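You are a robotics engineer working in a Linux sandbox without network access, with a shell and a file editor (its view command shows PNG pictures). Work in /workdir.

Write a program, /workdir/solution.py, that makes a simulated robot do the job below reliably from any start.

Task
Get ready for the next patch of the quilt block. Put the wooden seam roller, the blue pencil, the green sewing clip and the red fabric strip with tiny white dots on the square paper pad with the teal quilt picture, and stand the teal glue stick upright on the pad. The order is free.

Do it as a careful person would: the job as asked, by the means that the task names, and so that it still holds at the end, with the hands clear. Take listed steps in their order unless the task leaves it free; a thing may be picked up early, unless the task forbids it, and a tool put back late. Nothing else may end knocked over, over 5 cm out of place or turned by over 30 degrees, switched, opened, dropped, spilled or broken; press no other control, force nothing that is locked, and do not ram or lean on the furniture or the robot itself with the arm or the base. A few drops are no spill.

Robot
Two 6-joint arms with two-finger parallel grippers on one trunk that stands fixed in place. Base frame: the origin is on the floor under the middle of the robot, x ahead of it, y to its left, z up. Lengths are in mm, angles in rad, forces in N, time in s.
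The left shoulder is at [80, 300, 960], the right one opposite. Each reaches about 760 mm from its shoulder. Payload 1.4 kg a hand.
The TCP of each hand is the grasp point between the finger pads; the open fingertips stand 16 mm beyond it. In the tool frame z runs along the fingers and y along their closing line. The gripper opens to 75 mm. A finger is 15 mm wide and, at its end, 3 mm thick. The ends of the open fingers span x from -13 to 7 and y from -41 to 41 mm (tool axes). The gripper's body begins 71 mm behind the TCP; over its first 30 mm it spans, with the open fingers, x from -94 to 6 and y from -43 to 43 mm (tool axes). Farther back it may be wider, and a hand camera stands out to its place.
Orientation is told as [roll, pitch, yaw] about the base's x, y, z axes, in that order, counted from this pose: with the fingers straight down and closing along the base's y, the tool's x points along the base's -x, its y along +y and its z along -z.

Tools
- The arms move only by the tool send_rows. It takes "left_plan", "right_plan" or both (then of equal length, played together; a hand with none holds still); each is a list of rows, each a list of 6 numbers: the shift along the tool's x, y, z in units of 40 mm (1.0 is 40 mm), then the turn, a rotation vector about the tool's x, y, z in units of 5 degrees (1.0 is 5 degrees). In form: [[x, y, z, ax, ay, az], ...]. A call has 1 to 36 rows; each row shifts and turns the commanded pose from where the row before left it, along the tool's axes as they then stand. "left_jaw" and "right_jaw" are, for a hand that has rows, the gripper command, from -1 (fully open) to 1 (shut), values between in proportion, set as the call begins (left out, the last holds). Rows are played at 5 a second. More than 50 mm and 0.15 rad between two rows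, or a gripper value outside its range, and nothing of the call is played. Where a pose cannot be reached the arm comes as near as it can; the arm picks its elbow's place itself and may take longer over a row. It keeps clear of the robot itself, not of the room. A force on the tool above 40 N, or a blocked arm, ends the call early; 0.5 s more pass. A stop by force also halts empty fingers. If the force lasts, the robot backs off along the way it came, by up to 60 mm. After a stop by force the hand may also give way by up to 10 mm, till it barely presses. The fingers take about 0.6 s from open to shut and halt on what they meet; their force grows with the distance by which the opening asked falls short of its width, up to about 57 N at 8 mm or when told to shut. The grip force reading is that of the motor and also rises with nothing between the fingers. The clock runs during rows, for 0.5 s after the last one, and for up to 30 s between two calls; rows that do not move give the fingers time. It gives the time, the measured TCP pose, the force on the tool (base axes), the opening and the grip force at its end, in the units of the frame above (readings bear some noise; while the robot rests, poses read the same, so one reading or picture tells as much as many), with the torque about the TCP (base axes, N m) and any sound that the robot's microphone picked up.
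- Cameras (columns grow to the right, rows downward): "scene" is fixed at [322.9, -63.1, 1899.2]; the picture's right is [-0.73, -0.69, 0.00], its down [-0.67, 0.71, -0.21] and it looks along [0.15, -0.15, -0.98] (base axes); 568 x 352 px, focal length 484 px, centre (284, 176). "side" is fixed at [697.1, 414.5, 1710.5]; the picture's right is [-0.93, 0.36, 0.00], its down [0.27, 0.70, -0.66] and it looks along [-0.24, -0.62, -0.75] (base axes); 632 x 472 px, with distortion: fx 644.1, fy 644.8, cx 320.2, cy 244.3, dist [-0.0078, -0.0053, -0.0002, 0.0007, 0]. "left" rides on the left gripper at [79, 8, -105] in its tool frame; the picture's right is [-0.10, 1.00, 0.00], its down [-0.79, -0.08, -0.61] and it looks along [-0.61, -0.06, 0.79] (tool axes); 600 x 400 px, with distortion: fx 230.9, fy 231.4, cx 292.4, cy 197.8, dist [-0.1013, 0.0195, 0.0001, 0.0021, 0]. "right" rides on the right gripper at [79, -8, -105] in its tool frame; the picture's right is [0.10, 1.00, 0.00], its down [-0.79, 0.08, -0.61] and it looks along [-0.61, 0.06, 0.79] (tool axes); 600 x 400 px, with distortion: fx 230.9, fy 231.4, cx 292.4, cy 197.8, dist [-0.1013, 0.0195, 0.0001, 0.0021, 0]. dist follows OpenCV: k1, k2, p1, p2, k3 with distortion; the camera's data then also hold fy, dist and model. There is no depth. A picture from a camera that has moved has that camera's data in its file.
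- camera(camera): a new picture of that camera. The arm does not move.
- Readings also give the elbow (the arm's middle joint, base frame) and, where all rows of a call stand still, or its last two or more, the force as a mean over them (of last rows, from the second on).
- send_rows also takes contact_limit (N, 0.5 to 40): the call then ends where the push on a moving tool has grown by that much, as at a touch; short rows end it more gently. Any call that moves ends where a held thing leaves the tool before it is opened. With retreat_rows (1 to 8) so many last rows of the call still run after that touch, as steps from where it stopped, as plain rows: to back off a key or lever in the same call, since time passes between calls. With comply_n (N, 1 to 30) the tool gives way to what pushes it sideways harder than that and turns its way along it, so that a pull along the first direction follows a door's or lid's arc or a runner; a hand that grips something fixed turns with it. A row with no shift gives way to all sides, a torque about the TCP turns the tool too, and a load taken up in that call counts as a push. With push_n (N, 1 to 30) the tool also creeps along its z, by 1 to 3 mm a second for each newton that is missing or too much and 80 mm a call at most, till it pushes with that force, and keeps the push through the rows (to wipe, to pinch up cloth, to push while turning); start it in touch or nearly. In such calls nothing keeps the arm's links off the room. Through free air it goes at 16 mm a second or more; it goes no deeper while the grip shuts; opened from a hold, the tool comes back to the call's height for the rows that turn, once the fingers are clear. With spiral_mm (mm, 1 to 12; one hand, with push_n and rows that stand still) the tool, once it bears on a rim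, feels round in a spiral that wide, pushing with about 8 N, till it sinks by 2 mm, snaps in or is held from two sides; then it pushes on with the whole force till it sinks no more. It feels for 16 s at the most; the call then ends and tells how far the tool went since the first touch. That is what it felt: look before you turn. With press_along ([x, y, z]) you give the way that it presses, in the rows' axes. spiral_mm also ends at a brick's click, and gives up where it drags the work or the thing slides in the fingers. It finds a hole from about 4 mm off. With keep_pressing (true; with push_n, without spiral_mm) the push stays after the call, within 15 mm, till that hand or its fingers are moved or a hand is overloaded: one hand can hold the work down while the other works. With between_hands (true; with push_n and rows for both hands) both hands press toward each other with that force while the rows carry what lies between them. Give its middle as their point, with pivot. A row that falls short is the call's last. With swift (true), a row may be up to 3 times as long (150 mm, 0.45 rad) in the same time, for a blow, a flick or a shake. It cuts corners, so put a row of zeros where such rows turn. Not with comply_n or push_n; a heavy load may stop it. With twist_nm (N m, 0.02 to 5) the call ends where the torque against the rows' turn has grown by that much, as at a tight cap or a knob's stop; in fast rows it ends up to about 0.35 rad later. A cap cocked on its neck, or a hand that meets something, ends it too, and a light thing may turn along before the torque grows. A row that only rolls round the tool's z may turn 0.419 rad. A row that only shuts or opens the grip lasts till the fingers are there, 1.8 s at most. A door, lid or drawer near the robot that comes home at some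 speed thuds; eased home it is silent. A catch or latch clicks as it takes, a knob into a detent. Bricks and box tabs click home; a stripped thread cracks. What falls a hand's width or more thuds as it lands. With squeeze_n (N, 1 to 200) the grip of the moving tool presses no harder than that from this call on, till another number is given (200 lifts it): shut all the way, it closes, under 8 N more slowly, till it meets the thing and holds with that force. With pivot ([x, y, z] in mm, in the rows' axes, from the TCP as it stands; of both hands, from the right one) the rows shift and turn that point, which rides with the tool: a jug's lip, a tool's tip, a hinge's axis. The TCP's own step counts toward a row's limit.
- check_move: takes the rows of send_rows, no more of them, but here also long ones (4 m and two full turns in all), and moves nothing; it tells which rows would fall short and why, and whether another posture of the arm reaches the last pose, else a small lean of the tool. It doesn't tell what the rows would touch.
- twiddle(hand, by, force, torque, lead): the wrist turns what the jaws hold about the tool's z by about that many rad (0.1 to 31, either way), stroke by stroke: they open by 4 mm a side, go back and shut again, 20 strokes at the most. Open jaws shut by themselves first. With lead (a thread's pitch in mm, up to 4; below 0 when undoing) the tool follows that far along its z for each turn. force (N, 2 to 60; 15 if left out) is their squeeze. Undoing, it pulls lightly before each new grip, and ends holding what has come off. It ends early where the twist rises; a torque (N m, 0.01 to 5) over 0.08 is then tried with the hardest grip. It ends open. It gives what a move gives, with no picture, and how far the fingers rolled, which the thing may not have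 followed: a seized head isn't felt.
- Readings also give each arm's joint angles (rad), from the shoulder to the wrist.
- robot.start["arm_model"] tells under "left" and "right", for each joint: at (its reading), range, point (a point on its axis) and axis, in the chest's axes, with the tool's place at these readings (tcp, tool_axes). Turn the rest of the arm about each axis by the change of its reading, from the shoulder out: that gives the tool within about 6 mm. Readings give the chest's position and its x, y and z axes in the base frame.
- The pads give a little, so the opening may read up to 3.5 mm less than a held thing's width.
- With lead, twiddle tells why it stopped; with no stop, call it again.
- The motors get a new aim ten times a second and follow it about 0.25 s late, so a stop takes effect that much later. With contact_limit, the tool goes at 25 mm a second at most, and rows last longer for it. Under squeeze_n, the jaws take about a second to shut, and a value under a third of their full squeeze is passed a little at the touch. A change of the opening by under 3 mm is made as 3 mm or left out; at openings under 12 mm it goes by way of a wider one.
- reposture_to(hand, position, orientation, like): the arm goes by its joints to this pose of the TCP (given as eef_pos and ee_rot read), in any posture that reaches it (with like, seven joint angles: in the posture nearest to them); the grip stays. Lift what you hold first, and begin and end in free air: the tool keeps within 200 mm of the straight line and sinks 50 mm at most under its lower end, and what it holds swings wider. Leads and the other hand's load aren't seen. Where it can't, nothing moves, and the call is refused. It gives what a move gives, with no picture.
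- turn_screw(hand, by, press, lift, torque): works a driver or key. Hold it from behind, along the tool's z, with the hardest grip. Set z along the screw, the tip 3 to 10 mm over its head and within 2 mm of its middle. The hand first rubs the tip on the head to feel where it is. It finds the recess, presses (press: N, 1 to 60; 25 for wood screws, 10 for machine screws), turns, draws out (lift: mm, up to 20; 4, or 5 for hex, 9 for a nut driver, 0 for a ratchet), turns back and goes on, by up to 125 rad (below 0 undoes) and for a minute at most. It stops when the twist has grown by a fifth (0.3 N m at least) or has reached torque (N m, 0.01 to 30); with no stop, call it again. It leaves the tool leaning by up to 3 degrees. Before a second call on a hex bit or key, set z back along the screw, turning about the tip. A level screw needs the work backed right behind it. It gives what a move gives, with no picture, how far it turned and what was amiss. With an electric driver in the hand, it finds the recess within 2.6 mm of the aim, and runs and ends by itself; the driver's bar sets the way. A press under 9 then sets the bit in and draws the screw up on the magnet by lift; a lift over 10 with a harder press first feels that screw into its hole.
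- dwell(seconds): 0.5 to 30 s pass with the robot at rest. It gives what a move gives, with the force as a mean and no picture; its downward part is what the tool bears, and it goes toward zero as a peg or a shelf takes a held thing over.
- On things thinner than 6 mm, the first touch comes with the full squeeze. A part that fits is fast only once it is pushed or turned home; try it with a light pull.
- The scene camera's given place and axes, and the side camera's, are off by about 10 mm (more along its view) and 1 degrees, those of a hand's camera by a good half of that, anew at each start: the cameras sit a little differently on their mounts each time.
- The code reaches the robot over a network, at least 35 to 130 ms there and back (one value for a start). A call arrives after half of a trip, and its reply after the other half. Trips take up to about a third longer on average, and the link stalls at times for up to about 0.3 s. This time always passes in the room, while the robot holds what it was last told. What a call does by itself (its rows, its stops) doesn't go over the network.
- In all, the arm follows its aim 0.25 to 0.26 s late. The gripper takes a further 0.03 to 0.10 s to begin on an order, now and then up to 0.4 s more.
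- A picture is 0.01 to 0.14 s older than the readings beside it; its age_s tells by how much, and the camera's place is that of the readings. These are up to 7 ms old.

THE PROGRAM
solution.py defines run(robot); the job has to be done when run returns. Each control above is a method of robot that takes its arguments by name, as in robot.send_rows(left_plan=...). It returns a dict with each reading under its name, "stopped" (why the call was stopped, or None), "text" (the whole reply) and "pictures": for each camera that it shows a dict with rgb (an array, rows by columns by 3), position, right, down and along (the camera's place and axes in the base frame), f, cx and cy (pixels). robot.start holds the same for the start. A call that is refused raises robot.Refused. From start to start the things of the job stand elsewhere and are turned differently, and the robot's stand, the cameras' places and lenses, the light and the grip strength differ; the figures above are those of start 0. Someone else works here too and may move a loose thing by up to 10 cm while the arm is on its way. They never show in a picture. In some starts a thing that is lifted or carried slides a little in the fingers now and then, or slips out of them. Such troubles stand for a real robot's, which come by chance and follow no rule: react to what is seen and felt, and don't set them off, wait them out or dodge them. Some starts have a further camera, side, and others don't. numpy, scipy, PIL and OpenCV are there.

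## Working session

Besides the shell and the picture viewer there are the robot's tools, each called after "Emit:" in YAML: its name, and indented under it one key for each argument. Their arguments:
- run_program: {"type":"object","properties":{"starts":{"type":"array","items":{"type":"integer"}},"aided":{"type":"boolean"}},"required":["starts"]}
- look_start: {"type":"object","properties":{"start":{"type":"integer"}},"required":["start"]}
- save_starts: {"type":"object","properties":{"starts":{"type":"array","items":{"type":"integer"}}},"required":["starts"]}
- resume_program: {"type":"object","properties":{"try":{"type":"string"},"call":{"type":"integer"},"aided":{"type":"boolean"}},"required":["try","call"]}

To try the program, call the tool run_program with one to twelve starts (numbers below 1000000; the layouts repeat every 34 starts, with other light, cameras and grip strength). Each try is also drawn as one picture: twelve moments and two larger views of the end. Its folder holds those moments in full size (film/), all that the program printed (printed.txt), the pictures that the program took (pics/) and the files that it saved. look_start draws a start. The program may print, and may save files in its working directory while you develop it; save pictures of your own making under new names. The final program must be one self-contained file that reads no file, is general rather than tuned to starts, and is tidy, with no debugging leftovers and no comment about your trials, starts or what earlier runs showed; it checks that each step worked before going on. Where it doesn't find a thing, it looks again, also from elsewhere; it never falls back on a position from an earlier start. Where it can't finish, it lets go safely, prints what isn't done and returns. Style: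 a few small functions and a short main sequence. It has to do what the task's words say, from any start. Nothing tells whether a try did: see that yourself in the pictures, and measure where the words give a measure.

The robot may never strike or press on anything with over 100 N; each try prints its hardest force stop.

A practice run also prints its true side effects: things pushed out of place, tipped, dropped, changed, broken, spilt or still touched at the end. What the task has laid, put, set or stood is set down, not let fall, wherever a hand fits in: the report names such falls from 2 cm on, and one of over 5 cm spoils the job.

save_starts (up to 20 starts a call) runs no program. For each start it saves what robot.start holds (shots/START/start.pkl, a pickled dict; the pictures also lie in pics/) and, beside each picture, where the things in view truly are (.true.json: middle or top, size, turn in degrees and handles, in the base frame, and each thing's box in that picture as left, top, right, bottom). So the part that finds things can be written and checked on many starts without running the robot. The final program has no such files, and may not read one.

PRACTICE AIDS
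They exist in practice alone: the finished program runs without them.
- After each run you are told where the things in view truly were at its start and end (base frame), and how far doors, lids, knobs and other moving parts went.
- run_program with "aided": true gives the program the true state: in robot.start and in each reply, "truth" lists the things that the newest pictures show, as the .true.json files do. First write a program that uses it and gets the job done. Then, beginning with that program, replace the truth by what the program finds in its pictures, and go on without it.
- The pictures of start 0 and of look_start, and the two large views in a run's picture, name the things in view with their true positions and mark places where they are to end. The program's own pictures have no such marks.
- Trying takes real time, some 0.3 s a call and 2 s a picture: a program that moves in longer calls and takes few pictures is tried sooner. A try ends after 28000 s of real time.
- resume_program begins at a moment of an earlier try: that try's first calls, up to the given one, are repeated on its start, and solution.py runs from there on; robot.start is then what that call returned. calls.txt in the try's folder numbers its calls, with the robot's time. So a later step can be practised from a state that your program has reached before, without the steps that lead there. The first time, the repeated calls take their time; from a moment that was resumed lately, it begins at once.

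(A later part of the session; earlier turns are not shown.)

View /workdir/dev/ends035_zoom.png

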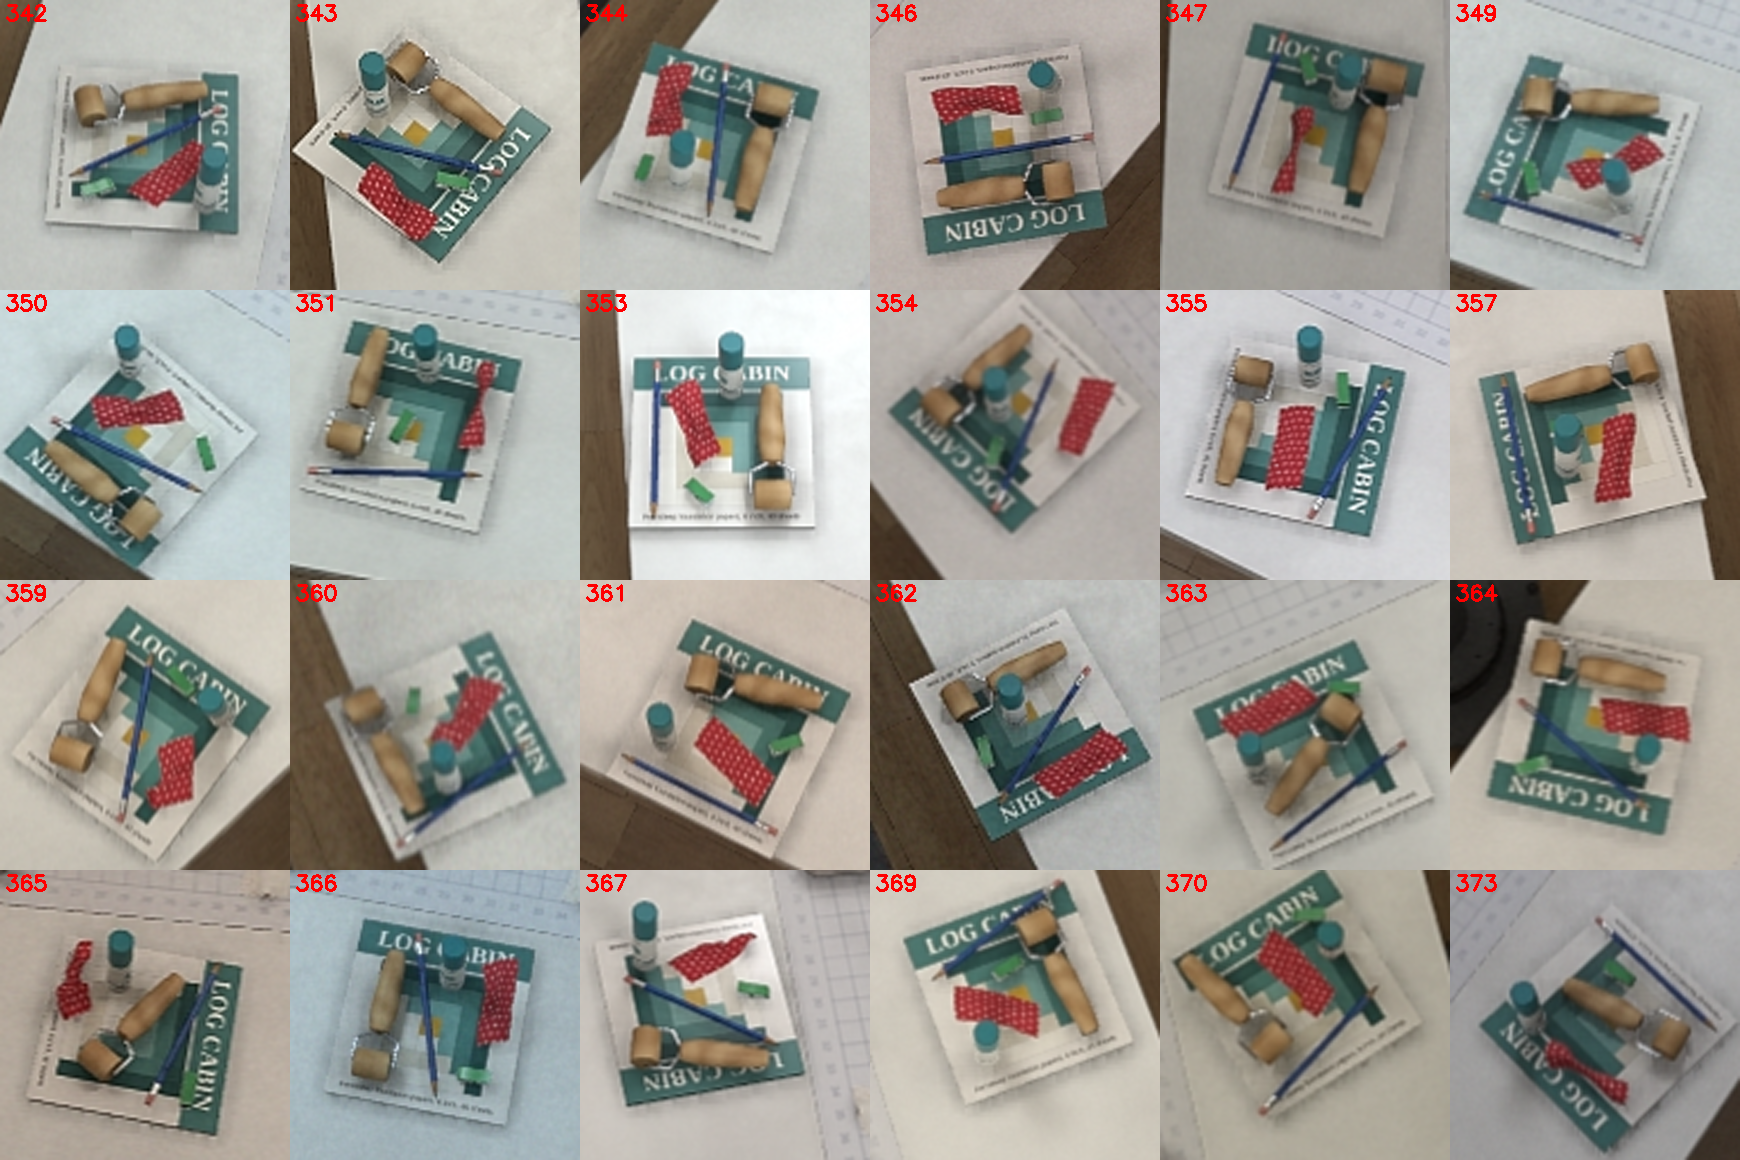

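```bash
cd /workdir; export OMP_NUM_THREADS=1; cat > /tmp/ends5.py <<'E'
import glob, re, os, numpy as np, cv2
tiles=[]
for s in (344,346,347,351,355,359,362,367,373):
    d=glob.glob(f'runs/03[56]_start{s}')[0]
    fs=[f for f in sorted(glob.glob(d+'/pics/*.png')) if int(os.path.basename(f)[:3])>55]
    seq=''.join('S' if 'scene' in f else 'h' for f in fs)
    for m in re.finditer(r'(?<=S)h{3,}',seq):
        run=fs[m.start():m.end()]
        print(s,[os.path.basename(f) for f in run])
        for f in (run[-2],run[-1]) if int(os.path.basename(run[-1])[:3])-int(os.path.basename(run[-2])[:3])>7 else (run[0],run[1]):
            t=cv2.resize(cv2.imread(f),(420,280)); cv2.putText(t,f'{s} {os.path.basename(f)[:-4]}',(5,270),0,0.7,(0,255,255),2); tiles.append(t)
while len(tiles)%4: tiles.append(np.zeros_like(tiles[0]))
cv2.imwrite('/workdir/dev/chk_c.png',np.vstack([np.hstack(tiles[i:i+4]) for i in range(0,len(tiles),4)]))
E
python3 /tmp/ends5.py; cmp solution.py runs/036_start373/solution.py && cmp solution.py runs/034_start340/solution.py && echo unchanged; grep -n "open(\|truth\|import os\|imread\|imwrite" solution.py
```

```text
344 ['167_left.png', '171_left.png', '177_left.png']
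346 ['100_right.png', '104_right.png', '110_right.png']
347 ['064_right.png', '069_right.png', '083_right.png']
351 ['063_right.png', '068_right.png', '084_right.png']
351 ['122_right.png', '127_right.png', '138_right.png']
355 ['159_left.png', '164_left.png', '177_left.png']
359 ['064_left.png', '067_left.png', '074_left.png', '079_left.png']
362 ['161_left.png', '166_left.png', '180_left.png']
367 ['130_left.png', '134_left.png', '145_left.png']
367 ['153_left.png', '157_left.png', '161_left.png']
373 ['065_right.png', '069_right.png', '086_right.png']
unchanged
```

View /workdir/dev/chk_c.png

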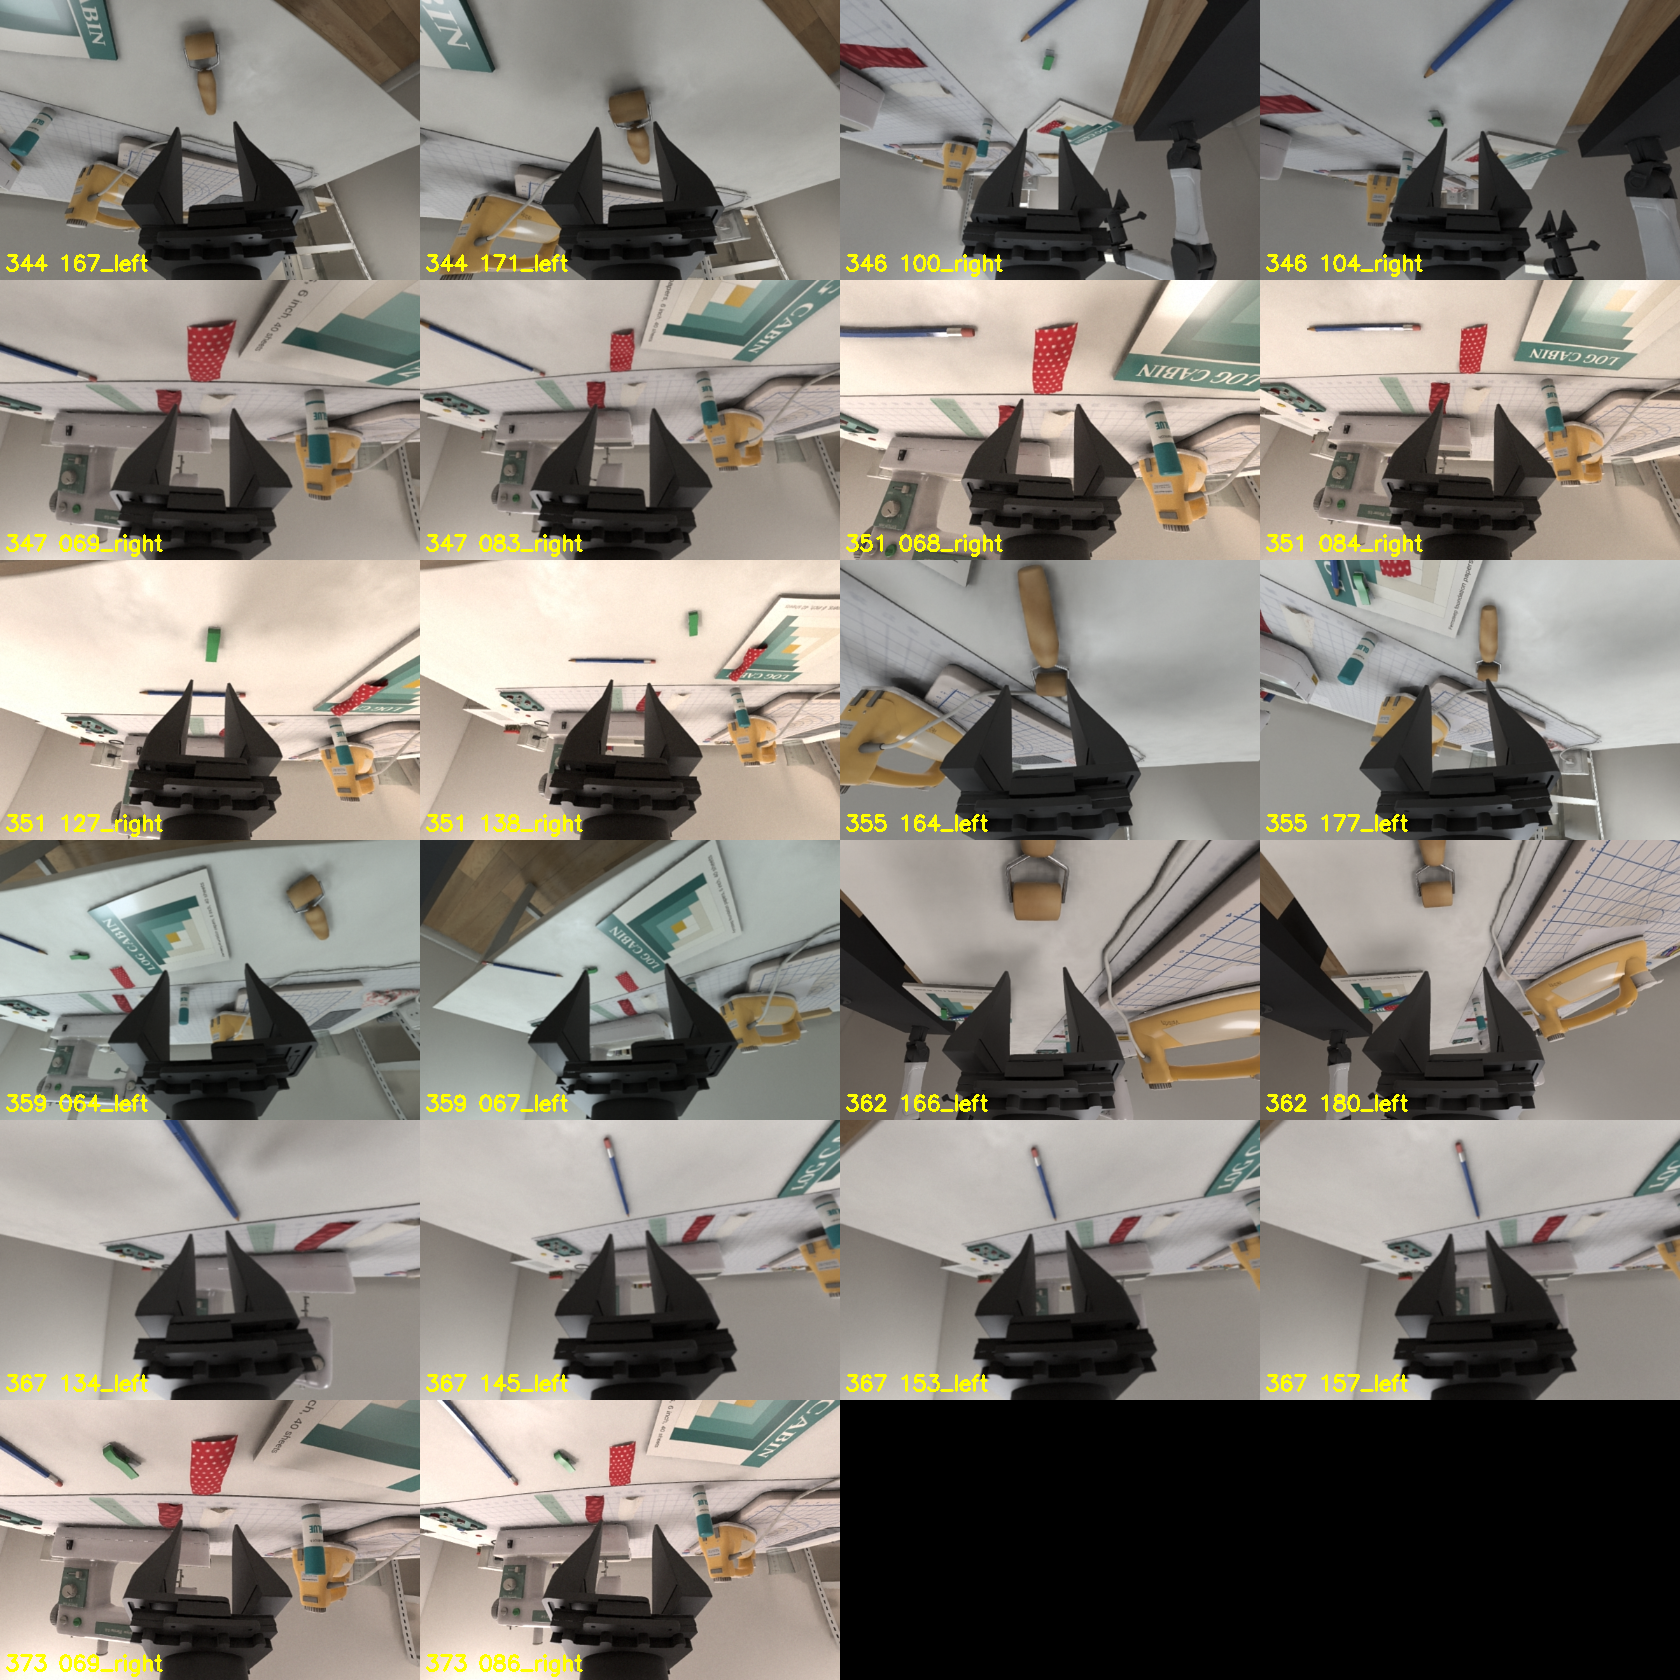

